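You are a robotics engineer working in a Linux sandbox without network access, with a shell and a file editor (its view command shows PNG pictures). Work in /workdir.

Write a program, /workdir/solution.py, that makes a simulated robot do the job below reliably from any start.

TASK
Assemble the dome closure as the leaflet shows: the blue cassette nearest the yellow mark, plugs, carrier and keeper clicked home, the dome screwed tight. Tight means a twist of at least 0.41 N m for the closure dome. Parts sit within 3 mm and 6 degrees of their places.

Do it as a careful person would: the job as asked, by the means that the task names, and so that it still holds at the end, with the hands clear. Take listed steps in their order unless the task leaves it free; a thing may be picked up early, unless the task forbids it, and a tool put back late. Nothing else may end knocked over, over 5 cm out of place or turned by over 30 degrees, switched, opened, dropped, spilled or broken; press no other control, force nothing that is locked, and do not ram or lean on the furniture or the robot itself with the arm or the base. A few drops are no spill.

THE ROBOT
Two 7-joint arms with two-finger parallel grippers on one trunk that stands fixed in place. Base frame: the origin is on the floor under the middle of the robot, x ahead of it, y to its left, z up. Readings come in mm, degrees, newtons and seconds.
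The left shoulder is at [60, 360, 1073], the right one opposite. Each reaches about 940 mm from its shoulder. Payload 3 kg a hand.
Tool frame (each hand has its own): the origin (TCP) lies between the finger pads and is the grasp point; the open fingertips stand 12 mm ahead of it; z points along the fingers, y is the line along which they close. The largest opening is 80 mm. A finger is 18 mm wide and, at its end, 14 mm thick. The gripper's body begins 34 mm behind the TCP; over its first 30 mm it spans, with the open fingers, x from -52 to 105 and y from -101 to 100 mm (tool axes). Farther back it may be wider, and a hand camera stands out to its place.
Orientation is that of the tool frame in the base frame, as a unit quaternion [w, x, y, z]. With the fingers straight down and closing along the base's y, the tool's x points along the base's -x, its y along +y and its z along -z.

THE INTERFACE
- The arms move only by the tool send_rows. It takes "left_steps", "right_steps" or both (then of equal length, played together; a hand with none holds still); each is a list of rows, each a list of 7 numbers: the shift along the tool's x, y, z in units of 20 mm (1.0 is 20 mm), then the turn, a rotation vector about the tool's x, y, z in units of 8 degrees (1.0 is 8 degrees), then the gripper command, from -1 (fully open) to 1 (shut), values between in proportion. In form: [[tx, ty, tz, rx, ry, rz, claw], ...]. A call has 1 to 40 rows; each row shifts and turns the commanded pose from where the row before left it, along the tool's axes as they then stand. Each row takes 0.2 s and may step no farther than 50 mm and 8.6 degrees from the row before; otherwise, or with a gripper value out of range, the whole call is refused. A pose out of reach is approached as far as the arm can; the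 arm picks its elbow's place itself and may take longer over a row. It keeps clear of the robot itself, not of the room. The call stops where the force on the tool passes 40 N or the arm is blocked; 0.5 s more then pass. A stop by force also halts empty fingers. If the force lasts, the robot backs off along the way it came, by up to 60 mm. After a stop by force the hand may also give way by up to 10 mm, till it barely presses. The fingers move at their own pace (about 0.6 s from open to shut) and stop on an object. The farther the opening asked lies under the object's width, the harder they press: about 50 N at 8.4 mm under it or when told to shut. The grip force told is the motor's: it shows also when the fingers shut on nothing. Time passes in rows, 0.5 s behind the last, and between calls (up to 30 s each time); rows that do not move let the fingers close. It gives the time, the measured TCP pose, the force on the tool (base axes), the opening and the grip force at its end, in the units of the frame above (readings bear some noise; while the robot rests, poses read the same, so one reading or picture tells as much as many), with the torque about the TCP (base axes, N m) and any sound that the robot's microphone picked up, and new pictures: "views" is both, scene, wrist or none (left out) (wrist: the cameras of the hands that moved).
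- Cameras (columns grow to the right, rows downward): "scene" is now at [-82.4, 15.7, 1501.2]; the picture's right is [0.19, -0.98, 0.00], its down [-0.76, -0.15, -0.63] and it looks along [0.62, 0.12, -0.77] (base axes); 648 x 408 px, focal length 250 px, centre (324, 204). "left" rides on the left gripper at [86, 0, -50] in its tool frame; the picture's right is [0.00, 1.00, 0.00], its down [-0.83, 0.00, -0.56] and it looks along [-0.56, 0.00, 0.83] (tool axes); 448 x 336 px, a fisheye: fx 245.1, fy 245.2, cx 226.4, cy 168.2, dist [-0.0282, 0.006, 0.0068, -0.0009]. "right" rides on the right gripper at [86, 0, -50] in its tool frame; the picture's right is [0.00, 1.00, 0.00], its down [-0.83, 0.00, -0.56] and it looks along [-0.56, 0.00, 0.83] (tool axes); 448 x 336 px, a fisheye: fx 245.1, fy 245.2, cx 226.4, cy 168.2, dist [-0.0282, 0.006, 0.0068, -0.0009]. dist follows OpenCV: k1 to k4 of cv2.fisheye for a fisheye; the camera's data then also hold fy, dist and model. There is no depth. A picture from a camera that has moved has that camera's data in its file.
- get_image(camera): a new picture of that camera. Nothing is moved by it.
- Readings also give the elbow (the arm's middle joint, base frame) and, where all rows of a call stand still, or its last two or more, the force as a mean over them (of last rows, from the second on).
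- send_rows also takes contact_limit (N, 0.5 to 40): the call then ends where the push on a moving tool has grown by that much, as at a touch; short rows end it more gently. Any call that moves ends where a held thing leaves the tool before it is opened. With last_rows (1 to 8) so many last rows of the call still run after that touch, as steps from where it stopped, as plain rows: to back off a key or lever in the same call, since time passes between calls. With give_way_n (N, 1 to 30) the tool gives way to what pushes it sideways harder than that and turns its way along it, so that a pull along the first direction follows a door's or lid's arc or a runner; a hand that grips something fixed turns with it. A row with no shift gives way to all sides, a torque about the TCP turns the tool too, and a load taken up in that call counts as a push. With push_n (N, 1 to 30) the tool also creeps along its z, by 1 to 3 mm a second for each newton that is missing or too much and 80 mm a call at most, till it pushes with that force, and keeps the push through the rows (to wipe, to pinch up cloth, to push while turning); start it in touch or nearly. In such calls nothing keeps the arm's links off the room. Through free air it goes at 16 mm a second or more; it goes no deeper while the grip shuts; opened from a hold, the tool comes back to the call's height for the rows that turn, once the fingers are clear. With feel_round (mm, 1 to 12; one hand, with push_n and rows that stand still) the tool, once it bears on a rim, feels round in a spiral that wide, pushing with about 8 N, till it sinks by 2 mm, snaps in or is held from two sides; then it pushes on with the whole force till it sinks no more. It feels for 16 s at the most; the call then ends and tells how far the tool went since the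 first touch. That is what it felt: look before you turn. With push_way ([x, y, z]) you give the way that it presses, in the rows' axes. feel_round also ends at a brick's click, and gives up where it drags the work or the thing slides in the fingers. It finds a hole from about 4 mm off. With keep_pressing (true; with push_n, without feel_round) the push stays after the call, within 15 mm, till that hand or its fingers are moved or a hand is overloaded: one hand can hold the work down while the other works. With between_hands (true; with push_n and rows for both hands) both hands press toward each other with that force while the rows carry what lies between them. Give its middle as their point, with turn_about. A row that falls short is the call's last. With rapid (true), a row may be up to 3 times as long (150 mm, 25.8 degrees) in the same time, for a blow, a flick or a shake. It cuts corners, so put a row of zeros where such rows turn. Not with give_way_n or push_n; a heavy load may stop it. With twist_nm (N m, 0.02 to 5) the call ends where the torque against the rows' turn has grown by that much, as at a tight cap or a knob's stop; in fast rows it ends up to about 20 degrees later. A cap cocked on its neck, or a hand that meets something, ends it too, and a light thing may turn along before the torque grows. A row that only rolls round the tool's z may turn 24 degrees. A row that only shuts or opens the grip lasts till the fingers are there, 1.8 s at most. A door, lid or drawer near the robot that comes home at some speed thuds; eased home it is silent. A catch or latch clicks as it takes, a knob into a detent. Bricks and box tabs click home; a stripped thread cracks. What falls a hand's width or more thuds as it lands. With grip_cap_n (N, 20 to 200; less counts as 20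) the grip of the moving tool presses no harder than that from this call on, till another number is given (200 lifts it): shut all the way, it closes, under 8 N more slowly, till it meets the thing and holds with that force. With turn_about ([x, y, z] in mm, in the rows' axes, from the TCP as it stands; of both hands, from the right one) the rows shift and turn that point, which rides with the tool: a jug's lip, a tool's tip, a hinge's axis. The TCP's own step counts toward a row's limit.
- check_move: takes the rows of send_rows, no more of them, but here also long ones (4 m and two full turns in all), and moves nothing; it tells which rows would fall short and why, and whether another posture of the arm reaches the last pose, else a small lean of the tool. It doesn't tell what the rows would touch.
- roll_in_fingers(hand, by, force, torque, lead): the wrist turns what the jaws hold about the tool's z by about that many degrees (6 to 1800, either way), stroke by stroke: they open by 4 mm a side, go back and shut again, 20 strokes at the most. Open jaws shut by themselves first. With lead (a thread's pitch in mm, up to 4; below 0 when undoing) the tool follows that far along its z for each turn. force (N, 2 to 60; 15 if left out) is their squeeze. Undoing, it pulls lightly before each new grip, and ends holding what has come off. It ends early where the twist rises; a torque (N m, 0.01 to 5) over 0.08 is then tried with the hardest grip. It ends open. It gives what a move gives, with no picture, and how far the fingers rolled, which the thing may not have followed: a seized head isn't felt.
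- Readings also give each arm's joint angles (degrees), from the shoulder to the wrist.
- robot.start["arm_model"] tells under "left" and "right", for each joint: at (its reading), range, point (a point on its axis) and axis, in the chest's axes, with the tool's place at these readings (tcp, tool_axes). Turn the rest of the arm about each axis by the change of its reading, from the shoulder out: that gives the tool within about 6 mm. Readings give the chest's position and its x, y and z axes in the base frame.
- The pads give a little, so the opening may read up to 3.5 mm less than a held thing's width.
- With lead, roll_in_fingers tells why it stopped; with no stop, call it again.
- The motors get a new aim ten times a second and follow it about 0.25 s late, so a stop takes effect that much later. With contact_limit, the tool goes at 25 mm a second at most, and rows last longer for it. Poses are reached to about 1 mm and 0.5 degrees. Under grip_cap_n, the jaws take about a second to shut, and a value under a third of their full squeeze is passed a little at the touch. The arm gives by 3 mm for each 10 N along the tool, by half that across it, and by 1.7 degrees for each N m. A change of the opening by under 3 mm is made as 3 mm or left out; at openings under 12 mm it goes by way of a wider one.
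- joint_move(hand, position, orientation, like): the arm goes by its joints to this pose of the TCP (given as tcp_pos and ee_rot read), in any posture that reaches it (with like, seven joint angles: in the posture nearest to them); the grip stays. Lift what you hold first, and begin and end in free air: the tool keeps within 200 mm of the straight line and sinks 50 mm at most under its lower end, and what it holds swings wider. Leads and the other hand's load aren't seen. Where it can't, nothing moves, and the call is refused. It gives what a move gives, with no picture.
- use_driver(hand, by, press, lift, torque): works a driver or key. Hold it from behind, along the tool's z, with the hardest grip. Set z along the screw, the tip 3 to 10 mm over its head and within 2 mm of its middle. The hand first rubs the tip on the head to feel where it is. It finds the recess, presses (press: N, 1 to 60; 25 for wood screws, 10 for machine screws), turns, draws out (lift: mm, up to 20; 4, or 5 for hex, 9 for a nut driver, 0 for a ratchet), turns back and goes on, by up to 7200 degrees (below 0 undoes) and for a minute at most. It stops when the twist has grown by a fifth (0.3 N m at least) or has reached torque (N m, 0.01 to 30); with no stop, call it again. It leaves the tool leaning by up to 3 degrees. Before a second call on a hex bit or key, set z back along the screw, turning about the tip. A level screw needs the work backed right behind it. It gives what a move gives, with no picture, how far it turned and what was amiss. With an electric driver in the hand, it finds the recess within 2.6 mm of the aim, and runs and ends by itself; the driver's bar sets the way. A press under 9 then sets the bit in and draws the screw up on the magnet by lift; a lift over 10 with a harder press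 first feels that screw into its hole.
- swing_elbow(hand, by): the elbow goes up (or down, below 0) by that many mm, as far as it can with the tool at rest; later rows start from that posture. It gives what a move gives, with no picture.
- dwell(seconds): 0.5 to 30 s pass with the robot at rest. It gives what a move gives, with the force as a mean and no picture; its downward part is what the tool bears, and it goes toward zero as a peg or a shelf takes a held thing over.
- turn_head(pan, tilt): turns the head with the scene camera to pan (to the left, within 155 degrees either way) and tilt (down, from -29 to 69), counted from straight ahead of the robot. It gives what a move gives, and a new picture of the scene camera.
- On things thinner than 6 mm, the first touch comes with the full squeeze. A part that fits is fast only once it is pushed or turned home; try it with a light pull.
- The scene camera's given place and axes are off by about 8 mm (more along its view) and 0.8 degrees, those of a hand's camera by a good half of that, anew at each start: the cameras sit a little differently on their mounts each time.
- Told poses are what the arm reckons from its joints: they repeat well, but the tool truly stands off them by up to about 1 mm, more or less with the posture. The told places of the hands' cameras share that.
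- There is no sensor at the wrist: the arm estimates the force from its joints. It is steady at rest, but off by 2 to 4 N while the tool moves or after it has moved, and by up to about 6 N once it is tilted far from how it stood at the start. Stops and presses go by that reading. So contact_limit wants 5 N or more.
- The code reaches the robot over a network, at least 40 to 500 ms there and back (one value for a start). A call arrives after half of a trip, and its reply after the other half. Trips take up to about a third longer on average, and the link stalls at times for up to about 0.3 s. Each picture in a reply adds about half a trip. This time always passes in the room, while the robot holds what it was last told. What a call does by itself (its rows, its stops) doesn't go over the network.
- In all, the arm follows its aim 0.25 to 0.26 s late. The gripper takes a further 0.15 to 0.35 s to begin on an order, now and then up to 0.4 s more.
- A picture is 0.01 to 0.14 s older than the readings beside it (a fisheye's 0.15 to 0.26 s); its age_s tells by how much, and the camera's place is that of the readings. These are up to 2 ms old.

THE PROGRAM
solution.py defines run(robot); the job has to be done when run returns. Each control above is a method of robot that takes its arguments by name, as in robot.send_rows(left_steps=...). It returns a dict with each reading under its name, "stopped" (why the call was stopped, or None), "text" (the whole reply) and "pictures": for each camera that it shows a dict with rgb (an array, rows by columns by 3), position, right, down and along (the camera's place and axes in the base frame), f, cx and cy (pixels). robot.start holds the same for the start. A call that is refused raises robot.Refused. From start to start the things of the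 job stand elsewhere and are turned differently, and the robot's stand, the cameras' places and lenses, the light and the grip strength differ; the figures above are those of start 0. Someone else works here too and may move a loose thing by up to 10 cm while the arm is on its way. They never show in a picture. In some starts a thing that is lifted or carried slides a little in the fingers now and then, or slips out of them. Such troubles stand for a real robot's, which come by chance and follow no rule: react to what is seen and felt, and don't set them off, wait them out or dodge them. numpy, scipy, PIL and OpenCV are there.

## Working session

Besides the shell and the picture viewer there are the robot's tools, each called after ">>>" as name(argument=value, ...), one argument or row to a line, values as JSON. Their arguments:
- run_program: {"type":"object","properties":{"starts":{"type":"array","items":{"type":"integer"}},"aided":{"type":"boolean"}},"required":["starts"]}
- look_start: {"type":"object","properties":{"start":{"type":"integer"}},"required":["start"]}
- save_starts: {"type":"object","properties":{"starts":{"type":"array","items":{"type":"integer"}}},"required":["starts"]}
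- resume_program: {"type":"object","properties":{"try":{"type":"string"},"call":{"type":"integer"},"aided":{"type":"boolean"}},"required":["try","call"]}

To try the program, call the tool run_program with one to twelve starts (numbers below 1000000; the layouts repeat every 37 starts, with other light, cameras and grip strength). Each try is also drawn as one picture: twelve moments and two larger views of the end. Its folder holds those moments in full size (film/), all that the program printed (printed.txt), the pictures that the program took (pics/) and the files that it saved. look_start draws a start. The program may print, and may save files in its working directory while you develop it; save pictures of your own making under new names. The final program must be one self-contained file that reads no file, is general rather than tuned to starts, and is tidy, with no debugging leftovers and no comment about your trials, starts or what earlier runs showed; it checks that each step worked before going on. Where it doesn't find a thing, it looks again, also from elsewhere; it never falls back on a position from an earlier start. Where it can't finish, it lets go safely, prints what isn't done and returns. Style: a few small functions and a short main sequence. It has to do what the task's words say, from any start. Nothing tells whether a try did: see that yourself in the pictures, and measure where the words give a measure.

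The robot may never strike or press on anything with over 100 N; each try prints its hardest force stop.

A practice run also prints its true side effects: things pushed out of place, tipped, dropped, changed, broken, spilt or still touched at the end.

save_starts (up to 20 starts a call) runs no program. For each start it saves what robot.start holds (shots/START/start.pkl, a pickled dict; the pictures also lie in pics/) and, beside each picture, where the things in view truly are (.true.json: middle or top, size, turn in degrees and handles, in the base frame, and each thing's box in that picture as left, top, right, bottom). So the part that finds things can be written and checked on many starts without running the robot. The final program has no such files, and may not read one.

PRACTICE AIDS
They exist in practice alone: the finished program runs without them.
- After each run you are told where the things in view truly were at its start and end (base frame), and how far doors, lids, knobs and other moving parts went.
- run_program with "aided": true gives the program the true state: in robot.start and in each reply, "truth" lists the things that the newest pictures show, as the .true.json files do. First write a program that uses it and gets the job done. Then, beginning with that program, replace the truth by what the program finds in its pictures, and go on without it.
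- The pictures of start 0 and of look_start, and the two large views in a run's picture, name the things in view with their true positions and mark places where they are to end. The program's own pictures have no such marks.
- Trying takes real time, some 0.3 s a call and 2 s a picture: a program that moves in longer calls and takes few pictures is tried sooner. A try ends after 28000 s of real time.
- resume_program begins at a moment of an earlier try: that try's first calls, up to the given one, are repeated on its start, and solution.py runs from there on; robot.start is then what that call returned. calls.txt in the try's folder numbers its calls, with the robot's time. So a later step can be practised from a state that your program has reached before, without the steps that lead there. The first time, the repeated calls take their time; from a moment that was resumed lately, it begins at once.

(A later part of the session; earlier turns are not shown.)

```bash
cd /workdir; cat dev/p20_parts.py dev/p30_vision.py
```

```text
# ---------------------------------------------------------------- the parts
# Each part's frame has its origin under its middle and stands as the part is assembled.
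# The base's lugs lie along its x; its yellow mark is on the -y side.

BASE = Shape(
    cyl(45, 0, 16, seen=False), cyl(53, 16, 23.6, seen=False), cyl(42, 23.6, 42, seen=False),
    box(-57, 57, -11, 11, 4, 23.6, seen=False), box(-93, 93, -11, 11, 4, 23.6),
    cyl(3.9, 4, 23.6, x=82.1, solid=False), cyl(3.9, 4, 23.6, x=-82.1, solid=False),
    cyl(40, 42, 44.3), box(-32.2, 32.2, -18.2, 18.2, 44.3, 52), box(-30.5, 30.5, -16.5, 16.5, 44.3, 52, solid=False),
    *(cyl(r, 44.3, 51.2, y=y, solid=r > 8) for y in (-29, 29) for r in (9.2, 7.2)))
RING = Shape(cyl(49, 0, 8), cyl(42.9, 0, 8, solid=False))
PLUG = Shape(cyl(5.9, 0, 7.8), cyl(7.9, 7.8, 21.1))
CARRIER = Shape(box(-29, 29, -15, 15, 0, 67.6), box(-21.1, 21.1, -15, 15, 9.5, 67.6, solid=False))
CASSETTE = Shape(box(-24.4, 24.4, -3, 3, 0, 79.5))
KEEPER = Shape(box(-27.9, 27.9, -15.4, 15.4, 0, 13.4))
DOME = Shape(cyl(47, 0, 116), cyl(43.7, 0, 112, solid=False), cyl(47, 116, 118, seen=False),
             cyl(41, 118, 125, seen=False), cyl(31, 125, 130, seen=False), cyl(21.9, 130, 144))
STAND = Shape(box(-36, 36, -64, 64, 0, 8), *(box(-28.2, 28.2, y - 6.5, y + 6.5, 8, 26) for y in (-42, 0, 42)))
LEAFLET = Shape(*(box(-210, 210, y - 97, 97, y * 1.37, (y + 24) * 1.37 + 3) for y in range(0, 192, 24)))

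# The edges of one finger that its hand's camera sees, from the face of its pad.
FINGER_EDGES = np.array([
    [8.59, 1.01, 9.23, 8.69, 8.01, 9.28], [8.79, 9.48, -4.5, 8.55, 9.47, 8.49],
    [-8.93, 1.0, -5.83, -9.05, 6.99, -5.91], [7.0, 8.13, -6.32, -7.0, 8.12, -6.31],
    [8.84, 9.2, -8.18, 9.8, 15.78, -19.65], [8.74, 14.31, 8.0, 8.73, 14.47, -3.99],
    [9.22, 16.03, -7.35, 9.74, 24.23, -20.49], [-9.46, 9.18, -8.14, -10.39, 14.56, -17.22]]).reshape(-1, 2, 3)
CAMERA_MOUNT = shift(86, 0, -50.6) @ turn(y=-34.2) @ turn(z=90)


class Fingers(Shape):
    """A hand's fingers and body, in its tool frame."""

    def __init__(self, opening):
        self.gap = opening / 2
        steps = ((0, 15.5, -7, 10.5), (7, 22, -16, -7), (11, 27, -36, -16))
        super().__init__(box(-22, 22, -103, 103, -110, -33),
                         *(box(-10, 10, s * (self.gap + a - 0.5), s * (self.gap + b), z0, z1)
                           for s in (-1, 1) for a, b, z0, z1 in steps))

    def outline(self, eye):
        ends = FINGER_EDGES + [0, self.gap, 0]
        a, b = np.concatenate([ends, ends * [1, -1, 1]]).transpose(1, 0, 2)
        t = np.linspace(0, 1, 10)[:, None, None]
        return (a + t * (b - a)).reshape(-1, 3), np.tile(unit(b - a), (10, 1))


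# ---------------------------------------------------------------- measuring poses in pictures

Fit = namedtuple("Fit", "pose quality count")


class View:
    """A picture with its camera's pose, and the things (shape, pose) that may hide others in it."""

    def __init__(self, picture, pose, blockers=()):
        self.lens, self.pose, self.blockers = picture, pose, list(blockers)
        self.eye = pose[:3, 3]
        self.rgb = cv2.GaussianBlur(picture["rgb"].astype(np.float32), (0, 0), 0.7)

    def project(self, points):
        lens, c = self.lens, (points - self.eye) @ self.pose[:3, :3]
        if "dist" in lens:
            r = np.hypot(c[..., 0], c[..., 1])
            angle = np.arctan2(r, c[..., 2])
            scale = angle * np.polyval([*lens["dist"][::-1], 1], np.minimum(angle, 1.5) ** 2) / np.maximum(r, 1e-9)
        else:
            scale = 1 / np.maximum(c[..., 2], 1e-3)
        return c[..., :2] * scale[..., None] * [lens["f"], lens.get("fy", lens["f"])] + [lens["cx"], lens["cy"]]

    def shows(self, pixels):
        size = np.array(self.rgb.shape[1::-1])
        inside = (np.abs(pixels - size / 2) < size / 2 - 4).all(-1)
        return inside & (np.linalg.norm(pixels - size / 2, axis=-1) < 240) if "dist" in self.lens else inside

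    def colours(self, pixels):
        p = np.clip(pixels, -1e4, 1e4).astype(np.float32)
        return cv2.remap(self.rgb, p[..., 0], p[..., 1], cv2.INTER_CUBIC, borderMode=cv2.BORDER_REPLICATE)

    def hidden(self, points, blockers):
        ways, reach = unit(self.eye - points), np.linalg.norm(self.eye - points, axis=1)
        result = np.zeros(len(points), bool)
        for shape, pose in blockers:
            result |= shape.crossed(apply(inv(pose), points), ways @ pose[:3, :3], reach)
        return result

    def edges(self, shape, pose):
        """The shape's visible edge points (in its frame), their pixels and the edges' normals there."""
        points, ways = shape.outline(apply(inv(pose), self.eye))
        pixels = self.project(apply(pose, points))
        along = self.project(apply(pose, points + 0.1 * ways)) - pixels
        keep = self.shows(pixels)
        if not isinstance(shape, Fingers):
            keep[keep] = ~self.hidden(apply(pose, points[keep]), [(shape, pose), *self.blockers])
        return points[keep], pixels[keep], unit(along[keep])[:, ::-1] * [-1, 1]

    def contrast(self, pixels, normals, span):
        """Colour change per pixel along each normal, at half-pixel offsets within the span."""
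        offsets = np.arange(-2 * span - 1, 2 * span + 2) / 2
        line = pixels[:, None] + offsets[:, None] * normals[:, None]
        side = normals[:, None, ::-1] * [1, -1]
        profile = sum(self.colours(line + k * side) for k in (-1, 0, 1)) / 3
        return offsets[1:-1], np.linalg.norm(profile[:, 2:] - profile[:, :-2], axis=2)


def nearest_edges(offsets, contrast, reach):
    """For each profile, the offset of the likeliest edge and a weight for its strength."""
    before, at, after = contrast[:, :-2], contrast[:, 1:-1], contrast[:, 2:]
    score = at / (at + 15) * ((at > before) & (at >= after)) * np.exp(-0.5 * (offsets[1:-1] / reach) ** 2)
    pick = np.arange(len(score)), score.argmax(1)
    a, b, c = before[pick], at[pick], after[pick]
    fine = np.clip(0.25 * (a - c) / np.minimum(a - 2 * b + c, -1e-6), -0.25, 0.25)
    return offsets[1:-1][pick[1]] + fine, b ** 2 / (b ** 2 + 10 ** 2) * (score[pick] > 0)


def linearise(sights, place, x, span):
    """Contrast profiles across the model's edges, and how each edge moves with the six freedoms."""
    profiles, slopes = [], []
    for view, shape in sights:
        points, pixels, normals = view.edges(shape, place(x))
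        if len(points):
            offsets, contrast = view.contrast(pixels, normals, span)
            moved = [view.project(apply(place(x + 0.01 * d), points)) for d in np.eye(6)]
            profiles.append(contrast)
            slopes.append(((np.array(moved) - pixels) * normals).sum(-1).T / 0.01)
    return (offsets, np.vstack(profiles), np.vstack(slopes)) if profiles else None


def best_guess(offsets, contrast, slopes, slack):
    """Of many random displacements, the one that lays the most model edges on picture edges."""
    peaks = cv2.dilate(contrast, np.ones((1, 5))) <= contrast
    score = cv2.GaussianBlur((peaks * contrast / (contrast + 15)).astype(np.float32), (11, 1), 2.2) * 5.5
    rng, best = np.random.default_rng(0), np.zeros(6)
    for spread in (1.0, 0.25):
        tries = best + rng.normal(size=(2500, 6)) * slack * spread * np.linspace(0, 1.3, 2500)[:, None] ** 0.5
        column = np.clip(np.rint((tries @ slopes.T - offsets[0]) * 2).astype(int), 0, len(offsets) - 1)
        total = score[np.arange(len(score)), column].mean(1) - 0.004 * ((tries / slack) ** 2).sum(1)
        best = tries[total.argmax()]
    return best


def refine(sights, pose, frame, slack, search=16):
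    """Fits a pose to the edges in the sights (view, shape); slack is its doubt along and about frame's axes."""
    slack, rest, x = np.array(slack, float), inv(frame) @ pose, np.zeros(6)

    def place(x):
        return frame @ nudge(x) @ rest

    model = linearise(sights, place, x, search) if search else None
    if model:
        x = best_guess(*model, slack)
    for reach in (2.0, 1.3, 0.9, 0.9):
        model = linearise(sights, place, x, 5)
        if not model:
            return Fit(pose, 0.0, 0)
        found, strength = nearest_edges(*model[:2], reach)
        slopes, step = model[2], np.zeros(6)
        for _ in range(5):
            weight = strength / (1 + ((slopes @ step - found) / (0.6 * reach)) ** 2) ** 2 / reach ** 2
            normal = slopes.T @ (slopes * weight[:, None]) + np.diag(slack ** -2)
            step = np.linalg.solve(normal, slopes.T @ (weight * found) - x / slack ** 2)
        x = x + step
    agree = np.abs(slopes @ step - found) < 0.8
    return Fit(place(x), float(np.mean(strength * agree)), len(found))
```

```bash
cd /workdir; cat dev/lib0.py dev/kin0.py dev/t1.py dev/meas.py dev/sheet.py; cat solution.py | tail -80; cat tab.py
```

```text
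import numpy as np, cv2, pickle
from scipy.spatial.transform import Rotation as Rot

def unit(v):
    v=np.asarray(v,float); return v/np.linalg.norm(v)
def rot(axis,deg): return Rot.from_rotvec(unit(axis)*np.radians(deg)).as_matrix()
def quat2R(q): return Rot.from_quat([q[1],q[2],q[3],q[0]]).as_matrix()
def R2quat(R):
    q=Rot.from_matrix(R).as_quat(); return [q[3],q[0],q[1],q[2]]
DOWN=np.diag([-1.,1,-1])
def down(yaw): return rot([0,0,1],yaw)@DOWN
CAMP=np.array([86,0,-50.]); CAMR=np.array([[0,1,0],[-0.828,0,-0.561],[-0.561,0,0.828]]).T
class Bot:
    def __init__(s,robot):
        s.r=robot; s.last=robot.start; s.claw={'left':-1,'right':-1}; s.n=0; s.log=[]
    def pose(s,h): return np.array(s.last[h+'_tcp_pos']),quat2R(s.last[h+'_ee_rot'])
    def rows(s,h,p,R,step=45,turn=8):
        p0,R0=s.pose(h)
        rv=Rot.from_matrix(R0.T@R).as_rotvec()
        n=int(max(1,np.ceil(np.linalg.norm(p-p0)/step),np.ceil(np.degrees(np.linalg.norm(rv))/turn)))
        out=[]; Rc=R0
        for i in range(n):
            out.append([*(Rc.T@(p-p0)/n/20),*(np.degrees(rv)/n/8),s.claw[h]])
            Rc=Rc@Rot.from_rotvec(rv/n).as_matrix()
        return [[float(x) for x in r] for r in out]
    def move(s,h,p,R=None,step=45,turn=8,**k):
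        if R is None: R=s.pose(h)[1]
        p=np.asarray(p,float)
        rows=s.rows(h,p,R,step,turn)
        for i in range(0,len(rows),40):
            s.last=s.r.send_rows(**{h+'_steps':rows[i:i+40]},**k)
            if s.last['stopped']: break
        p1,R1=s.pose(h)
        print('move',h,p.round(1),'err',(p1-p).round(1),round(np.degrees(Rot.from_matrix(R1.T@R).magnitude()),1),'F',s.last[h+'_contact_force'],'J',s.last[h+'_joint angles'],s.last['stopped'])
        return s.last
    def grip(s,h,w,**k):
        s.claw[h]=float(np.clip(1-w/40,-1,1))
        s.last=s.r.send_rows(**{h+'_steps':[[0,0,0,0,0,0,s.claw[h]]]},**k)
        print('grip',h,w,s.last[h+'_width'],s.last[h+'_grip_force'])
        return s.last
    def snap(s,h,tag=''):
        r=s.r.get_image(camera=h)
        pic=r['pictures'][h]
        s.log.append(dict(tag=tag,hand=h,pic=pic,truth=r.get('truth'),state={k:v for k,v in s.last.items() if k not in('pictures',)}))
        return pic
    def save(s):
        pickle.dump(s.log,open('log.pkl','wb'))
    def cam_at(s,h,target,dist,az,el,roll=0):
        # camera looks at target from direction (az, el)
        a=-np.array([np.cos(np.radians(el))*np.cos(np.radians(az)),np.cos(np.radians(el))*np.sin(np.radians(az)),np.sin(np.radians(el))])
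        right=np.array([np.sin(np.radians(az)),-np.cos(np.radians(az)),0])
        C=np.array([right,np.cross(a,right),a]).T
        R=C@CAMR.T
        R=Rot.from_matrix(R).as_matrix()
        return np.asarray(target,float)-a*dist-R@CAMP,R
class Chain:
    def __init__(s,m,chest):
        s.at=np.radians(m['at']); s.lo,s.hi=np.radians(m['range']).T
        s.pt=np.array(m['point'])+chest; s.ax=np.array([unit(a) for a in m['axis']])
        s.tcp=np.array(m['tcp'])+chest; s.R=Rot.from_matrix(np.array(m['tool_axes']).T).as_matrix()
        s.K=np.array([np.cross(np.eye(3),a) for a in s.ax])
    def fk(s,q):
        q=np.atleast_2d(q); n=len(q)
        R=np.tile(np.eye(3),(n,1,1)); t=np.zeros((n,3)); P=[];A=[]
        for i in range(7):
            P.append(R@s.pt[i]+t); A.append(R@s.ax[i])
            a=(q[:,i]-s.at[i])[:,None,None]
            R=R@(np.eye(3)+np.sin(a)*s.K[i]+(1-np.cos(a))*(s.K[i]@s.K[i]))
            t=P[-1]-R@s.pt[i]
        return R@s.tcp+t,R@s.R,np.stack(P,1),np.stack(A,1)
    def ik(s,p,R,q0,it=60):
        q=np.atleast_2d(q0).copy()
        for k in range(it):
            p1,R1,P,A=s.fk(q)
            e=np.hstack([(p-p1)/300,Rot.from_matrix(R@R1.transpose(0,2,1)).as_rotvec()])
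            J=np.concatenate([np.cross(A,p1[:,None]-P)/300,A],2).transpose(0,2,1)
            dq=(J.transpose(0,2,1)@np.linalg.solve(J@J.transpose(0,2,1)+0.002*np.eye(6),e[...,None]))[...,0]
            dq/=np.maximum(1,np.abs(dq).max(1,keepdims=True)/0.4)
            q=np.clip(q+dq,s.lo+0.1,s.hi-0.1)
        return q,np.linalg.norm(e,axis=1)*300
def jmove(b,h,p,R):
    c=Chain(b.r.start['arm_model'][h],np.array(b.r.start['chest position']))
    q0=np.tile(c.at,(24,1)); rng=np.random.default_rng(0); q0[1:]+=rng.normal(size=(23,7))*[.4,.2,.4,.2,.8,.5,1.5]
    q,e=c.ik(np.array(p,float),R,q0)
    cost=e*10+np.abs((q-c.at)*[1,1,1,1,1,1,.3]).sum(1); i=cost.argmin()
    try:
        b.last=b.r.joint_move(hand=h,position=[float(x) for x in p],orientation=[float(x) for x in R2quat(R)],like=[float(x) for x in np.degrees(q[i])])
    except b.r.Refused as ex:
        print('refused',np.round(p),e[i].round(1),np.degrees(q[i]).round(),ex); return False
    qa=np.radians(b.last[h+'_joint angles'])
    print('jm',h,np.round(p),'e',e[i].round(1),'like',np.degrees(q[i]).round(),'got',np.degrees(qa).round(),'err',(b.pose(h)[0]-p).round(1),'fk',(c.fk(qa)[0][0]-b.pose(h)[0]).round(1),'t',b.last['t'],b.last['stopped'])
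    return True
import pickle,time
for f in ('p00_head','p10_geom','p20_parts','p30_vision'): exec(open(f'/workdir/dev/{f}.py').read())
np.set_printoptions(precision=2,suppress=True,linewidth=200)
print(CAMERA_MOUNT)
v=pickle.load(open('m3.pkl','rb'))
for s in (4,32):
    L=pickle.load(open(f'../runs/007_start{s}/log.pkl','rb'))
    for h in ('left','right'):
        ls=[l for l in L if l['hand']==h and l['tag']=='fing'][:3]
        print(s,h,'BA  ',v[f'cam{s}{h}'])
        for sub in (ls,ls[::2],ls[:1]):
            t=time.time()
            f=refine([(View(l['pic'],CAMERA_MOUNT),Fingers(l['state'][h+'_width'])) for l in sub],np.eye(4),CAMERA_MOUNT,[4,4,4,.4,.4,.4],30)
            D=inv(CAMERA_MOUNT)@inv(f.pose)@CAMERA_MOUNT
            print('      ',len(sub),np.r_[D[:3,3],turn_between(np.eye(4),D)],round(f.quality,2),f.count,round(time.time()-t,2))
# offline bundle adjustment of part dimensions
exec(open('/workdir/dev/p00_head.py').read()); exec(open('/workdir/dev/p10_geom.py').read())
import pickle
def tcp(state,h):
    q=state[h+'_ee_rot']; T=shift(*state[h+'_tcp_pos']); T[:3,:3]=Rotation.from_quat([*q[1:],q[0]]).as_matrix(); return T
def campose(pic):
    T=shift(*pic['position']); T[:3,:3]=Rotation.from_matrix(np.array([pic['right'],pic['down'],pic['along']]).T).as_matrix(); return T
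def proj(pic,c):
    r=np.hypot(c[...,0],c[...,1]); th=np.arctan2(r,c[...,2]); k=pic['dist']
    s=th*(1+k[0]*th**2+k[1]*th**4+k[2]*th**6+k[3]*th**8)/np.maximum(r,1e-9)
    return np.stack([pic['cx']+pic['f']*c[...,0]*s,pic['cy']+pic['fy']*c[...,1]*s],-1)
def fingers(w):
    return Shape(*[b for s in (-1,1) for b in (box(-11,11,s*(w/2-1.5),s*(w/2+16),-12,13.5),box(-13,13,s*(w/2+4),s*(w/2+30),-40,-9))],box(-24,24,-105,105,-110,-32))
def match(pic,uv,n,reach):
    if 'sm' not in pic: pic['sm']=cv2.GaussianBlur(pic['rgb'].astype(np.float32),(0,0),0.7)
    ks=np.arange(-reach*2.5-1,reach*2.5+1.01,0.5)
    t=n[:,::-1]*[1,-1]; prof=0
    for o in (-1,0,1):
        m=(uv[:,None]+ks[None,:,None]*n[:,None]+o*t[:,None]).astype(np.float32)
        prof=prof+cv2.remap(pic['sm'],m[...,0],m[...,1],cv2.INTER_CUBIC,borderMode=cv2.BORDER_REPLICATE)/3
    d=prof[:,2:]-prof[:,:-2]; g=np.linalg.norm(d,axis=2); ks=ks[1:-1]
    pk=(g[:,1:-1]>=g[:,2:])&(g[:,1:-1]>g[:,:-2])
    s=g[:,1:-1]/(g[:,1:-1]+15)*pk*np.exp(-0.5*(ks[1:-1]/reach)**2)
    i=s.argmax(1)+1; r=np.arange(len(uv)); a,b,c=g[r,i-1],g[r,i],g[r,i+1]
    off=ks[i]+0.5*np.clip(0.5*(a-c)/np.minimum(a-2*b+c,-1e-6),-.5,.5)
    return off,(b**2/(b**2+12**2))*(s.max(1)>0),d[r,i].sum(1)/np.maximum(b,1e-6)/1.732
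class Wire:
    def __init__(s,segs): s.blocks=[Block(False,(a+b)/2,(b-a)/2,True,True) for a,b in segs]; s.t=np.linspace(-1,1,10)
    def outline(s,eye): return np.array([b.mid+t*b.half for b in s.blocks for t in s.t]),np.array([unit(b.half) for b in s.blocks for t in s.t])
    def crossed(s,P,r,d): return np.zeros(len(P),bool)
def owner(shape,P):
    if isinstance(shape,Wire):
        M=np.repeat([b.mid for b in shape.blocks],10,0); H=np.repeat([b.half for b in shape.blocks],10,0); t=np.tile(shape.t,len(shape.blocks))
        i=np.linalg.norm(P[:,None]-(M+t[:,None]*H),axis=2).argmin(1); return i//10,np.repeat(t[i,None],3,1)
    best=np.full(len(P),1e9); K=np.zeros(len(P),int)
    for k,b in enumerate(shape.blocks):
        if not b.seen: continue
        u=np.abs(P-b.mid)
        if b.round: e=np.abs(np.hypot(u[:,0],u[:,1])-b.half[0])+np.maximum(u[:,2]-b.half[2],0)
        else: e=np.sort(np.abs(u-b.half),1)[:,:2].sum(1)+np.maximum(u-b.half,0).sum(1)
        K[e<best-1e-6]=k; best=np.minimum(best,e)
    M=np.array([b.mid for b in shape.blocks]); H=np.array([b.half for b in shape.blocks])
    return K,(P-M[K])/H[K]
class BA:
    def __init__(s): s.v={}; s.p={}; s.sg={}; s.obs=[]
    def par(s,name,val,sig):
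        val=np.atleast_1d(np.array(val,float)); s.v[name]=val.copy(); s.p[name]=val.copy(); s.sg[name]=np.broadcast_to(np.array(sig,float),val.shape).copy()
    def add(s,pic,build,place,deps,block=None): s.obs.append(dict(pic=pic,build=build,place=place,deps=deps,block=block))
    def run(s,reaches,fixed=()):
        names=[n for n in s.v if n not in fixed]; off={}; N=0
        for n in names: off[n]=N; N+=len(s.v[n])
        for reach in reaches:
            cache={}
            for o in s.obs:
                if o['build'] not in cache: cache[o['build']]=o['build'](s.v)
                sh=cache[o['build']]; T=o['place'](s.v); eye=inv(T)[:3,3]
                P,W=sh.outline(eye); ray=eye-P; dist=np.linalg.norm(ray,axis=1); ray/=dist[:,None]
                ok=~sh.crossed(P,ray,dist)
                for bs,bT in (o['block'](s.v) if o['block'] else []):
                    M=inv(bT)@T; ok&=~bs.crossed(apply(M,P),ray@M[:3,:3].T,dist-25)
                uv=proj(o['pic'],apply(T,P)); t=proj(o['pic'],apply(T,P+0.1*W))-uv
                ok&=(uv>4).all(1)&(uv<[443,331]).all(1)&(np.hypot(*(uv-[224,168]).T)<240)
                P,uv,t=P[ok],uv[ok],unit(t[ok]); n=t[:,::-1]*[-1,1]
                if len(P)==0: o['n']=None; continue
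                d,w,pol=match(o['pic'],uv,n,reach)
                o['K'],o['U']=owner(sh,P); o.update(n=n,tg=uv+d[:,None]*n,w=w,pol=pol,uv=uv)
            def res(o,v,sh=None):
                sh=sh or o['build'](v)
                M=np.array([b.mid for b in sh.blocks]); H=np.array([b.half for b in sh.blocks])
                r=((proj(o['pic'],apply(o['place'](v),M[o['K']]+o['U']*H[o['K']]))-o['tg'])*o['n']).sum(1)
                for d in o['deps']:
                    if d.startswith('bias'): r=r+v[d][0]*o['pol']
                return r
            Js=[]
            for o in s.obs:
                if o['n'] is None: continue
                r=res(o,s.v); J=np.zeros((len(r),N))
                for nme in o['deps']:
                    if nme in fixed: continue
                    for i in range(len(s.v[nme])):
                        s.v[nme][i]+=1e-3; J[:,off[nme]+i]=(res(o,s.v)-r)/1e-3; s.v[nme][i]-=1e-3
                Js.append((o,r,J))
            x=np.zeros(N); pr=np.concatenate([s.v[n]-s.p[n] for n in names]); sg=np.concatenate([s.sg[n] for n in names])
            for it in range(6):
                A=np.diag(1/sg**2); b=-pr/sg**2
                for o,r,J in Js:
                    e=r+J@x; w=o['w']/(1+(e/(0.45*reach))**2)**2/(0.8*max(reach,1))**2
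                    A=A+J.T@(J*w[:,None]); b=b-J.T@(w*r); o['e']=e
                x=np.linalg.solve(A,b)
            for n in names: s.v[n]+=x[off[n]:off[n]+len(s.v[n])]
            sd=np.sqrt(np.diag(np.linalg.inv(A))); s.sd={n:sd[off[n]:off[n]+len(s.v[n])] for n in names}
    def draw(s,o,sc=3,g=0.6,pad=12):
        lo=np.maximum(o['uv'].min(0)-pad,0).astype(int); hi=(o['uv'].max(0)+pad).astype(int)
        im=o['pic']['rgb'][lo[1]:hi[1],lo[0]:hi[0],::-1]
        im=(255*(cv2.resize(im,None,fx=sc,fy=sc,interpolation=cv2.INTER_CUBIC)/255.)**g).astype(np.uint8)
        for p,e,w in zip(o['uv'],o['e'],o['w']):
            q=(p-lo+0.5)*sc-0.5
            cv2.circle(im,(int(round(q[0])),int(round(q[1]))),1,(0,255,0) if abs(e)<0.6 and w>.2 else (0,0,255) if w>.2 else (255,128,0),-1)
        return im
def tile(ims,W=1500,path='/tmp/a.png'):
    rows=[[]]
    for im in ims:
        if rows[-1] and sum(i.shape[1] for i in rows[-1])+im.shape[1]>W: rows.append([])
        rows[-1].append(im)
    W=max(sum(i.shape[1] for i in r) for r in rows); out=[]
    for r in rows:
        H=max(i.shape[0] for i in r); R=np.hstack([np.pad(i,((0,H-i.shape[0]),(0,0),(0,0))) for i in r]); out.append(np.pad(R,((0,0),(0,W-R.shape[1]),(0,0))))
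    cv2.imwrite(path,np.vstack(out))
import pickle,cv2,numpy as np,sys
L=pickle.load(open(sys.argv[1],'rb'))
idx=eval(sys.argv[2]); sc=float(sys.argv[3]) if len(sys.argv)>3 else 1.5
nc=int(sys.argv[4]) if len(sys.argv)>4 else 2
g=float(sys.argv[5]) if len(sys.argv)>5 else 0.7
ims=[]
for i in idx:
    im=L[i]['pic']['rgb'][::-1,::-1,::-1]
    im=cv2.resize(im,None,fx=sc,fy=sc,interpolation=cv2.INTER_CUBIC)
    im=(255*(im/255.)**g).astype(np.uint8)
    cv2.putText(im,f"{i} {L[i]['tag']}",(5,20),0,0.6,(0,255,255),2)
    ims.append(im)
while len(ims)%nc: ims.append(ims[0]*0)
cv2.imwrite('/tmp/a.png',np.vstack([np.hstack(ims[i:i+nc]) for i in range(0,len(ims),nc)]))
        return np.asarray(target,float)-a*dist-R@CAMP,R
class Chain:
    def __init__(s,m,chest):
        s.at=np.radians(m['at']); s.lo,s.hi=np.radians(m['range']).T
        s.pt=np.array(m['point'])+chest; s.ax=np.array([unit(a) for a in m['axis']])
        s.tcp=np.array(m['tcp'])+chest; s.R=Rot.from_matrix(np.array(m['tool_axes']).T).as_matrix()
        s.K=np.array([np.cross(np.eye(3),a) for a in s.ax])
    def fk(s,q):
        q=np.atleast_2d(q); n=len(q)
        R=np.tile(np.eye(3),(n,1,1)); t=np.zeros((n,3)); P=[];A=[]
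        for i in range(7):
            P.append(R@s.pt[i]+t); A.append(R@s.ax[i])
            a=(q[:,i]-s.at[i])[:,None,None]
            R=R@(np.eye(3)+np.sin(a)*s.K[i]+(1-np.cos(a))*(s.K[i]@s.K[i]))
            t=P[-1]-R@s.pt[i]
        return R@s.tcp+t,R@s.R,np.stack(P,1),np.stack(A,1)
    def ik(s,p,R,q0,it=60):
        q=np.atleast_2d(q0).copy()
        for k in range(it):
            p1,R1,P,A=s.fk(q)
            e=np.hstack([(p-p1)/300,Rot.from_matrix(R@R1.transpose(0,2,1)).as_rotvec()])
            J=np.concatenate([np.cross(A,p1[:,None]-P)/300,A],2).transpose(0,2,1)
            dq=(J.transpose(0,2,1)@np.linalg.solve(J@J.transpose(0,2,1)+0.002*np.eye(6),e[...,None]))[...,0]
            dq/=np.maximum(1,np.abs(dq).max(1,keepdims=True)/0.4)
            q=np.clip(q+dq,s.lo+0.1,s.hi-0.1)
        return q,np.linalg.norm(e,axis=1)*300
def jmove(b,h,p,R):
    c=Chain(b.r.start['arm_model'][h],np.array(b.r.start['chest position']))
    q0=np.tile(c.at,(24,1)); rng=np.random.default_rng(0); q0[1:]+=rng.normal(size=(23,7))*[.4,.2,.4,.2,.8,.5,1.5]
    q,e=c.ik(np.array(p,float),R,q0)
    cost=e*10+np.abs((q-c.at)*[1,1,1,1,1,1,.3]).sum(1); i=cost.argmin()
    try:
        b.last=b.r.joint_move(hand=h,position=[float(x) for x in p],orientation=[float(x) for x in R2quat(R)],like=[float(x) for x in np.degrees(q[i])])
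    except b.r.Refused as ex:
        print('refused',np.round(p),e[i].round(1),np.degrees(q[i]).round(),ex); return False
    qa=np.radians(b.last[h+'_joint angles'])
    print('jm',h,np.round(p),'e',e[i].round(1),'like',np.degrees(q[i]).round(),'got',np.degrees(qa).round(),'err',(b.pose(h)[0]-p).round(1),'fk',(c.fk(qa)[0][0]-b.pose(h)[0]).round(1),'t',b.last['t'],b.last['stopped'])
    return True
def run(robot):
    b=Bot(robot)
    T={}
    for t in robot.start['truth']: T.setdefault(t['name'],[]).append(t)
    def c(n,i=0): return np.array(T[n][i]['centre'])
    def look(h,t,d,az,el,tag):
        p,R=b.cam_at(h,t,d,az,el)
        p0,_=b.pose(h)
        if p0[2]<930: b.move(h,[p0[0],p0[1],940])
        if not jmove(b,h,np.array([p[0],p[1],max(p[2],940)]),R): return
        if p[2]<940: b.move(h,p,R)
        b.last=robot.dwell(seconds=0.5)
        b.snap(h,tag)
    def park(h):
        p0,_=b.pose(h)
        if p0[2]<1000: b.move(h,[p0[0],p0[1],1000])
        jmove(b,h,np.array([330,400 if h=='left' else -400,1150]),DOWN)
    park('right')
    for h in ['left','right']:
        jmove(b,h,np.array([430,100 if h=='left' else -80,950]),DOWN)
        for w in [80,50,20,0]:
            b.grip(h,w); b.last=robot.dwell(seconds=0.5); b.snap(h,'fing')
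        b.grip(h,80)
        B=c('closure base')+[0,0,15]
        for az,el,d in [(180,90,150),(180,55,160),(90,55,160),(270,55,160),(135,35,170),(225,35,170),(100,80,150),(260,80,150),(10,62,170)]:
            look(h,B,d,az,el,'base')
        if h=='left':
            for az,el,d in [(200,90,150),(200,50,160),(110,55,150),(290,55,150),(155,40,160)]:
                look(h,c('slotted stand')+[0,0,45],d,az,el,'stand')
            for az,el,d in [(180,90,130),(205,45,140),(115,55,130),(295,55,130)]:
                look(h,c('cassette carrier'),d,az,el,'carrier')
        else:
            for az,el,d in [(180,80,130),(230,50,130),(140,50,130)]:
                look(h,c('cassette keeper'),d,az,el,'keeper')
            for az,el,d in [(180,80,130),(270,60,120),(100,60,120)]:
                look(h,c('port plug',1),d,az,el,'plug')
            for az,el,d in [(180,90,140),(180,55,150),(100,55,150)]:
                look(h,c('sealing ring'),d,az,el,'ring')
            for az,el,d in [(180,90,210),(176,50,210),(266,35,220),(86,35,220),(130,55,200)]:
                look(h,c('closure dome'),d,az,el,'dome')
        park(h)
    b.save()
import json,glob,pickle
for s in range(37):
    th={}
    for c in ['scene','left','right']:
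        for t in json.load(open(f'shots/{s}/pics/000_{c}.true.json'))['things']:
            th[(t['name'],tuple(t['centre']))]=t
    st=pickle.load(open(f'shots/{s}/start.pkl','rb'))
    print('---',s,st['left_tcp_pos'],st['right_tcp_pos'],st['head pan, tilt'])
    print('  '+' | '.join(f"{t['name'].replace(' splice cassette','').replace('closure ','').replace('cassette ','')} {[int(x) for x in t['centre']]} y{int(t['yaw'])} t{t['tilt']}" for k,t in sorted(th.items())))
```

View /workdir/start0/pics/000_scene.png

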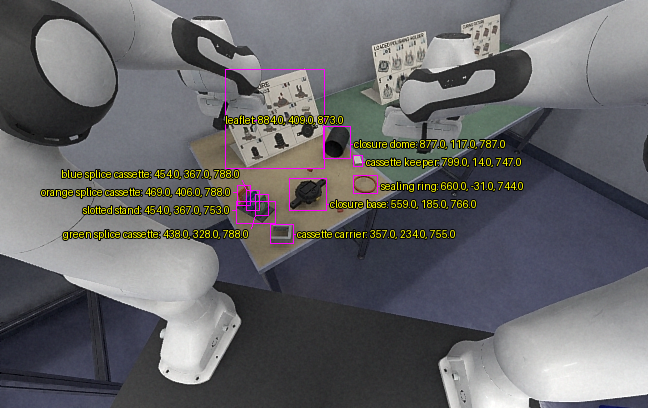

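```bash
cd /workdir; python tab.py | head -30; python - <<'E'
import pickle,json
st=pickle.load(open('shots/0/start.pkl','rb'))
print(st.keys())
print(st['arm_model'])
print(st['text'][:1500])
print(open('shots/0/pics/000_scene.true.json').read()[:2500])
E
```

```text
--- 0 [551.8, 396.6, 1034.5] [556.7, -144.3, 1032.7] [10.9, 50.6]
  blue [454, 367, 788] y-22 t0 | carrier [357, 234, 755] y-170 t90 | keeper [799, 14, 747] y18 t0 | base [559, 185, 766] y-32 t0 | dome [877, 117, 787] y-97 t90 | green [438, 328, 788] y-22 t0 | leaflet [884, 409, 873] y-43 t0 | orange [469, 406, 788] y-22 t0 | port plug [502, 49, 748] y-75 t90 | port plug [697, 210, 748] y79 t90 | sealing ring [660, -31, 744] y150 t0 | slotted stand [454, 367, 753] y-22 t0
--- 1 [502.3, 393.5, 1063.7] [542.0, -123.5, 1094.1] [8.7, 49.3]
  blue [487, 245, 788] y-44 t0 | carrier [364, 257, 755] y71 t90 | keeper [431, 4, 747] y-89 t0 | base [558, 102, 766] y-46 t0 | dome [778, 40, 787] y52 t90 | green [458, 215, 788] y-44 t0 | leaflet [815, 330, 873] y-40 t0 | orange [516, 276, 788] y-44 t0 | port plug [596, 327, 748] y129 t90 | port plug [602, 178, 748] y149 t90 | sealing ring [667, -92, 744] y-153 t0 | slotted stand [487, 245, 753] y-44 t0
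--- 2 [485.0, 250.9, 1014.1] [548.0, -134.9, 1061.4] [0.1, 47.1]
  blue [504, 241, 788] y-70 t0 | carrier [634, -59, 755] y17 t90 | keeper [769, 122, 747] y-105 t0 | base [638, 127, 766] y46 t0 | dome [849, -20, 787] y-33 t90 | green [465, 227, 788] y-70 t0 | orange [543, 256, 788] y-70 t0 | port plug [465, 124, 748] y119 t90 | port plug [530, -64, 748] y-115 t90 | sealing ring [776, -186, 744] y-79 t0 | slotted stand [504, 241, 753] y-70 t0
--- 3 [436.3, 288.1, 1073.9] [654.2, -120.6, 1040.1] [2.6, 49.4]
  blue [443, 164, 788] y-45 t0 | carrier [356, 91, 755] y45 t90 | keeper [616, -151, 747] y-27 t0 | base [621, 102, 766] y89 t0 | dome [818, -13, 787] y122 t90 | green [414, 134, 788] y-45 t0 | orange [473, 194, 788] y-45 t0 | port plug [482, -9, 748] y143 t90 | port plug [529, 297, 748] y6 t90 | sealing ring [715, -97, 744] y170 t0 | slotted stand [443, 164, 753] y-45 t0
--- 4 [546.2, 227.7, 1007.6] [492.7, -232.8, 999.3] [2.4, 55.0]
  blue [490, 218, 788] y-91 t0 | carrier [304, -91, 755] y12 t90 | keeper [361, 191, 747] y127 t0 | base [500, -16, 766] y-106 t0 | dome [546, -227, 787] y96 t90 | green [448, 219, 788] y-91 t0 | leaflet [799, -80, 873] y-91 t0 | orange [532, 217, 788] y-91 t0 | port plug [288, -18, 748] y-92 t90 | port plug [626, 86, 748] y-126 t90 | sealing ring [372, -237, 744] y-18 t0 | slotted stand [490, 218, 753] y-91 t0
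--- 5 [556.9, 240.8, 1049.4] [482.1, -192.5, 1037.5] [-6.7, 46.3]
  blue [553, 184, 788] y-40 t0 | carrier [727, -286, 755] y-79 t90 | keeper [770, -161, 747] y149 t0 | base [690, 21, 766] y-60 t0 | dome [922, -208, 787] y-16 t90 | green [527, 152, 788] y-40 t0 | leaflet [945, 200, 873] y-45 t0 | orange [580, 217, 788] y-40 t0 | port plug [506, 80, 748] y23 t90 | port plug [725, 155, 748] y-158 t90 | sealing ring [545, -78, 744] y108 t0 | slotted stand [553, 184, 753] y-40 t0
--- 6 [522.4, 207.7, 1014.4] [624.0, -306.6, 1008.1] [-1.7, 46.6]
  blue [512, 178, 788] y-82 t0 | carrier [580, -102, 755] y140 t90 | keeper [538, 30, 747] y18 t0 | base [688, 65, 766] y-48 t0 | dome [866, -26, 787] y-134 t90 | green [470, 173, 788] y-82 t0 | orange [554, 184, 788] y-82 t0 | port plug [410, 132, 748] y98 t90 | port plug [902, -143, 748] y61 t90 | sealing ring [671, -173, 744] y-5 t0 | slotted stand [512, 178, 753] y-82 t0
--- 7 [459.4, 329.6, 1102.4] [615.6, -98.9, 1102.4] [10.2, 52.9]
  blue [523, 289, 788] y-55 t0 | carrier [481, 101, 755] y-1 t90 | keeper [662, 171, 747] y-31 t0 | base [323, 148, 766] y-128 t0 | dome [748, 64, 787] y43 t90 | green [489, 265, 788] y-55 t0 | leaflet [747, 360, 873] y-52 t0 | orange [557, 313, 788] y-55 t0 | port plug [519, -77, 748] y133 t90 | port plug [578, 70, 748] y19 t90 | sealing ring [667, -74, 744] y85 t0 | slotted stand [523, 289, 753] y-55 t0
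--- 8 [500.9, 237.9, 1061.6] [544.5, -137.6, 1045.1] [9.8, 45.5]
  blue [568, 316, 788] y-66 t0 | carrier [644, 178, 755] y-117 t90 | keeper [808, -133, 747] y53 t0 | base [696, -9, 766] y138 t0 | dome [894, 76, 787] y-10 t90 | green [529, 299, 788] y-66 t0 | orange [606, 333, 788] y-66 t0 | port plug [519, 135, 748] y45 t90 | port plug [538, -14, 748] y-131 t90 | sealing ring [754, 247, 744] y-52 t0 | slotted stand [568, 316, 753] y-66 t0
--- 9 [641.6, 271.1, 1062.4] [495.6, -238.4, 1090.6] [4.5, 47.5]
  blue [429, 176, 788] y-47 t0 | carrier [533, 341, 755] y-30 t90 | keeper [769, -79, 747] y-104 t0 | base [589, 64, 766] y64 t0 | dome [907, -4, 787] y45 t90 | green [399, 147, 788] y-47 t0 | leaflet [820, 346, 873] y-35 t0 | orange [460, 205, 788] y-47 t0 | port plug [459, -22, 748] y-94 t90 | port plug [688, -1, 748] y-3 t90 | sealing ring [717, -196, 744] y67 t0 | slotted stand [429, 176, 753] y-47 t0
--- 10 [512.0, 327.9, 1066.0] [508.8, -143.7, 1028.6] [10.4, 46.9]
  blue [529, 331, 788] y-59 t0 | carrier [735, 314, 755] y162 t90 | keeper [665, 2, 747] y67 t0 | base [589, 157, 766] y29 t0 | dome [856, 103, 787] y-94 t90 | green [493, 309, 788] y-59 t0 | leaflet [846, 446, 873] y-53 t0 | orange [565, 353, 788] y-59 t0 | port plug [640, 316, 748] y-45 t90 | port plug [743, 199, 748] y-119 t90 | sealing ring [782, -104, 744] y156 t0 | slotted stand [529, 331, 753] y-59 t0
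--- 11 [615.8, 304.6, 1081.4] [530.4, -225.8, 1104.6] [3.8, 47.4]
  blue [459, 166, 788] y-34 t0 | carrier [510, -25, 755] y100 t90 | keeper [571, -115, 747] y42 t0 | base [676, 60, 766] y-44 t0 | dome [898, -59, 787] y-101 t90 | green [435, 132, 788] y-34 t0 | leaflet [825, 344, 873] y-49 t0 | orange [483, 201, 788] y-34 t0 | port plug [656, -68, 748] y45 t90 | port plug [671, 234, 748] y-125 t90 | sealing ring [652, -188, 744] y125 t0 | slotted stand [459, 166, 753] y-34 t0
--- 12 [618.2, 304.7, 1015.7] [597.6, -189.7, 1059.3] [5.7, 48.1]
  blue [559, 199, 788] y-83 t0 | carrier [755, 134, 755] y107 t90 | keeper [513, 8, 747] y-105 t0 | base [677, -1, 766] y-136 t0 | dome [791, -232, 787] y117 t90 | green [517, 195, 788] y-83 t0 | leaflet [826, 296, 873] y-43 t0 | orange [601, 204, 788] y-83 t0 | port plug [460, 86, 748] y81 t90 | port plug [668, 133, 748] y-59 t90 | sealing ring [566, -158, 744] y17 t0 | slotted stand [559, 199, 753] y-83 t0
--- 13 [581.4, 336.2, 1091.5] [618.3, -250.7, 1013.7] [11.1, 50.1]
  blue [447, 183, 788] y-38 t0 | carrier [515, 359, 755] y147 t90 | keeper [326, 101, 747] y155 t0 | base [568, 50, 766] y-27 t0 | dome [839, -1, 787] y-134 t90 | green [421, 150, 788] y-38 t0 | leaflet [766, 382, 873] y-53 t0 | orange [473, 216, 788] y-38 t0 | port plug [591, -159, 748] y-151 t90 | port plug [621, 215, 748] y21 t90 | sealing ring [700, -81, 744] y-30 t0 | slotted stand [447, 183, 753] y-38 t0
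--- 14 [501.3, 265.4, 1016.3] [585.6, -148.8, 1043.4] [8.7, 46.7]
  blue [569, 254, 788] y-60 t0 | carrier [561, 56, 755] y-19 t90 | keeper [609, -92, 747] y37 t0 | base [708, 138, 766] y164 t0 | dome [876, -19, 787] y-165 t90 | green [532, 233, 788] y-60 t0 | orange [605, 275, 788] y-60 t0 | port plug [510, 140, 748] y-19 t90 | port plug [642, -25, 748] y26 t90 | sealing ring [709, -141, 744] y-151 t0 | slotted stand [569, 254, 753] y-60 t0
dict_keys(['stopped', 'text', 't', 'left_tcp_pos', 'left_ee_rot', 'left_contact_force', 'left_torque', 'left_width', 'left_grip_force', 'left_joint angles', 'left_elbow', 'right_tcp_pos', 'right_ee_rot', 'right_contact_force', 'right_torque', 'right_width', 'right_grip_force', 'right_joint angles', 'right_elbow', 'chest position', 'chest axes', 'head pan, tilt', 'pictures', 'arm_model'])
{'left': {'at': [-3.32, -6.83, -0.92, 132.22, -0.13, 54.61, -4.11], 'range': [[-164.0, 164.0], [-99.0, 99.0], [-164.0, 164.0], [6.0, 174.0], [-164.0, 164.0], [-33.0, 179.0], [-209.0, 119.0]], 'point': [[60.0, 360.0, 0.0], [60.0, 360.0, 0.0], [22.5, 357.8, 313.8], [104.2, 363.9, 323.6], [464.0, 390.2, 168.4], [464.0, 390.2, 168.4], [551.8, 396.6, 61.4]], 'axis': [[0.0, 0.0, -1.0], [-0.0578, 0.9983, 0.0], [0.1187, 0.0069, -0.9929], [-0.0738, 0.9973, -0.0019], [-0.8131, -0.0591, 0.5791], [-0.0725, 0.9974, 0.0], [-0.0001, 0.0, 1.0]], 'slides': [False, False, False, False, False, False, False], 'tcp': [551.8, 396.6, -38.6], 'tool_axes': [[-1.0, -0.0007, -0.0001], [-0.0008, 1.0, 0.0], [0.0001, 0.0, -1.0]]}, 'right': {'at': [19.12, 1.28, 4.38, 122.92, -0.13, 55.79, 23.58], 'range': [[-164.0, 164.0], [-99.0, 99.0], [-164.0, 164.0], [6.0, 174.0], [-164.0, 164.0], [-33.0, 179.0], [-209.0, 119.0]], 'point': [[60.0, -360.0, 0.0], [60.0, -360.0, 0.0], [66.6, -357.7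, 315.9], [142.3, -324.8, 314.1], [476.0, -179.4, 166.6], [476.0, -179.4, 166.6], [556.7, -144.2, 59.6]], 'axis': [[0.0, 0.0, 1.0], [-0.3276, 0.9448, 0.0], [0.021, 0.0073, 0.9998], [-0.3987, 0.9171, 0.0017], [0.7582, 0.3307, -0.5619], [-0.3999, 0.9166, -0.0002], [0.0004, 0.0, -1.0]], 'slides': [False, False, False, False, False, False, False], 'tcp': [556.7, -144.3, -40.4], 'tool_axes': [[-1.0, 0.0001, -0.0004], [0.0001, 1.0, 0.0], [0.0004, 0.0, -1.0]]}}
t: 0.0
left_tcp_pos: [551.8, 396.6, 1034.5]
left_ee_rot: [0.0, 0.0, 1.0, 0.0]
left_contact_force: [0.0, 0.0, 0.0]
left_torque: [0.0, 0.0, 0.0]
left_width: 80.1
left_grip_force: 0.0
left_joint angles: [-3.3, -6.8, -0.9, 132.2, -0.1, 54.6, -4.1]
left_elbow: [104.1, 363.8, 1397.0]
right_tcp_pos: [556.7, -144.3, 1032.7]
right_ee_rot: [0.0, 0.0, 1.0, 0.0]
right_contact_force: [0.0, 0.0, 0.0]
right_torque: [0.0, 0.0, 0.0]
right_width: 80.1
right_grip_force: 0.0
right_joint angles: [19.1, 1.3, 4.4, 122.9, -0.1, 55.8, 23.6]
right_elbow: [142.1, -324.9, 1387.0]
chest position: [-0.0, -0.1, 1073.1]
chest axes: [[1.0, 0.0, 0.0], [0.0, 1.0, 0.0], [0.0, 0.0, 1.0]]
head pan, tilt: [10.9, 50.6]
{"time_s": 0.0, "things": [{"name": "closure base", "centre": [559.0, 185.0, 766.0], "size": [186.0, 106.0, 52.0], "yaw": -32.0, "tilt": 0, "foot_top_z": [740.0, 792.0], "box": [289, 178, 326, 210]}, {"name": "blue splice cassette", "centre": [454.0, 367.0, 788.0], "size": [49.0, 6.0, 80.0], "yaw": -22.0, "tilt": 0, "foot_top_z": [748.0, 828.0], "box": [246, 190, 259, 210]}, {"name": "orange splice cassette", "centre": [469.0, 406.0, 788.0], "size": [49.0, 6.0, 80.0], "yaw": -22.0, "tilt": 0, "foot_top_z": [748.0, 828.0], "box": [237, 185, 250, 205]}, {"name": "green splice cassette", "centre": [438.0, 328.0, 788.0], "size": [49.0, 6.0, 80.0], "yaw":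 -22.0, "tilt": 0, "foot_top_z": [748.0, 828.0], "box": [255, 194, 268, 215]}, {"name": "sealing ring", "centre": [660.0, -31.0, 744.0], "size": [98.0, 98.0, 8.0], "yaw": 150.0, "tilt": 0, "foot_top_z": [740.0, 748.0], "box": [353, 175, 377, 193]}, {"name": "port plug", "centre": [697.0, 210.0, 748.0], "size": [16.0, 16.0, 22.0], "yaw": 79.0, "tilt": 90, "foot_top_z": [740.0, 756.0]}, {"name": "port plug", "centre": [502.0, 49.0, 748.0], "size": [16.0, 16.0, 22.0], "yaw": -75.0, "tilt": 90, "foot_top_z": [740.0, 756.0]}, {"name": "cassette carrier", "centre": [357.0, 234.0, 755.0], "size": [58.0, 30.0, 68.0], "yaw": -170.0, "tilt": 90, "foot_top_z": [740.0, 770.0], "box": [270, 224, 293, 243]}, {"name": "cassette keeper", "centre": [799.0, 14.0, 747.0], "size": [56.0, 31.0, 14.0], "yaw": 18.0, "tilt": 0, "foot_top_z": [740.0, 754.0], "box": [353, 155, 362, 166]}, {"name": "closure dome", "centre": [877.0, 117.0, 787.0], "size": [94.0, 94.0, 144.0], "yaw": -97.0, "tilt": 90, "foot_top_z": [733.0, 841.0], "box": [323, 126, 350, 158]}, {"name": "slotted stand", "centre": [454.0, 367.0, 753.0], "size": [72.0, 128.0, 26.0], "yaw": -22.0, "tilt": 0, "foot_top_z": [740.0, 766.0], "box": [236, 201, 275, 223]}, {"name": "leaflet", "centre": [884.0, 409.0, 873.0], "size": [420.0, 193.0, 265.0], "yaw": -43.0, "tilt": 0, "foot_top_z": [740.0, 1005.0], "box": [225, 69, 324, 168]}]}Traceback (most recent call last):
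  File "/workdir/tab.py", line 9, in <module>
    print('  '+' | '.join(f"{t['name'].replace(' splice cassette','').replace('closure ','').replace('cassette ','')} {[int(x) for x in t['centre']]} y{int(t['yaw'])} t{t['tilt']}" for k,t in sorted(th.items())))
    ~~~~~^^^^^^^^^^^^^^^^^^^^^^^^^^^^^^^^^^^^^^^^^^^^^^^^^^^^^^^^^^^^^^^^^^^^^^^^^^^^^^^^^^^^^^^^^^^^^^^^^^^^^^^^^^^^^^^^^^^^^^^^^^^^^^^^^^^^^^^^^^^^^^^^^^^^^^^^^^^^^^^^^^^^^^^^^^^^^^^^^^^^^^^^^^^^^^^^^^^^^^^^^^^
BrokenPipeError: [Errno 32] Broken pipe
```

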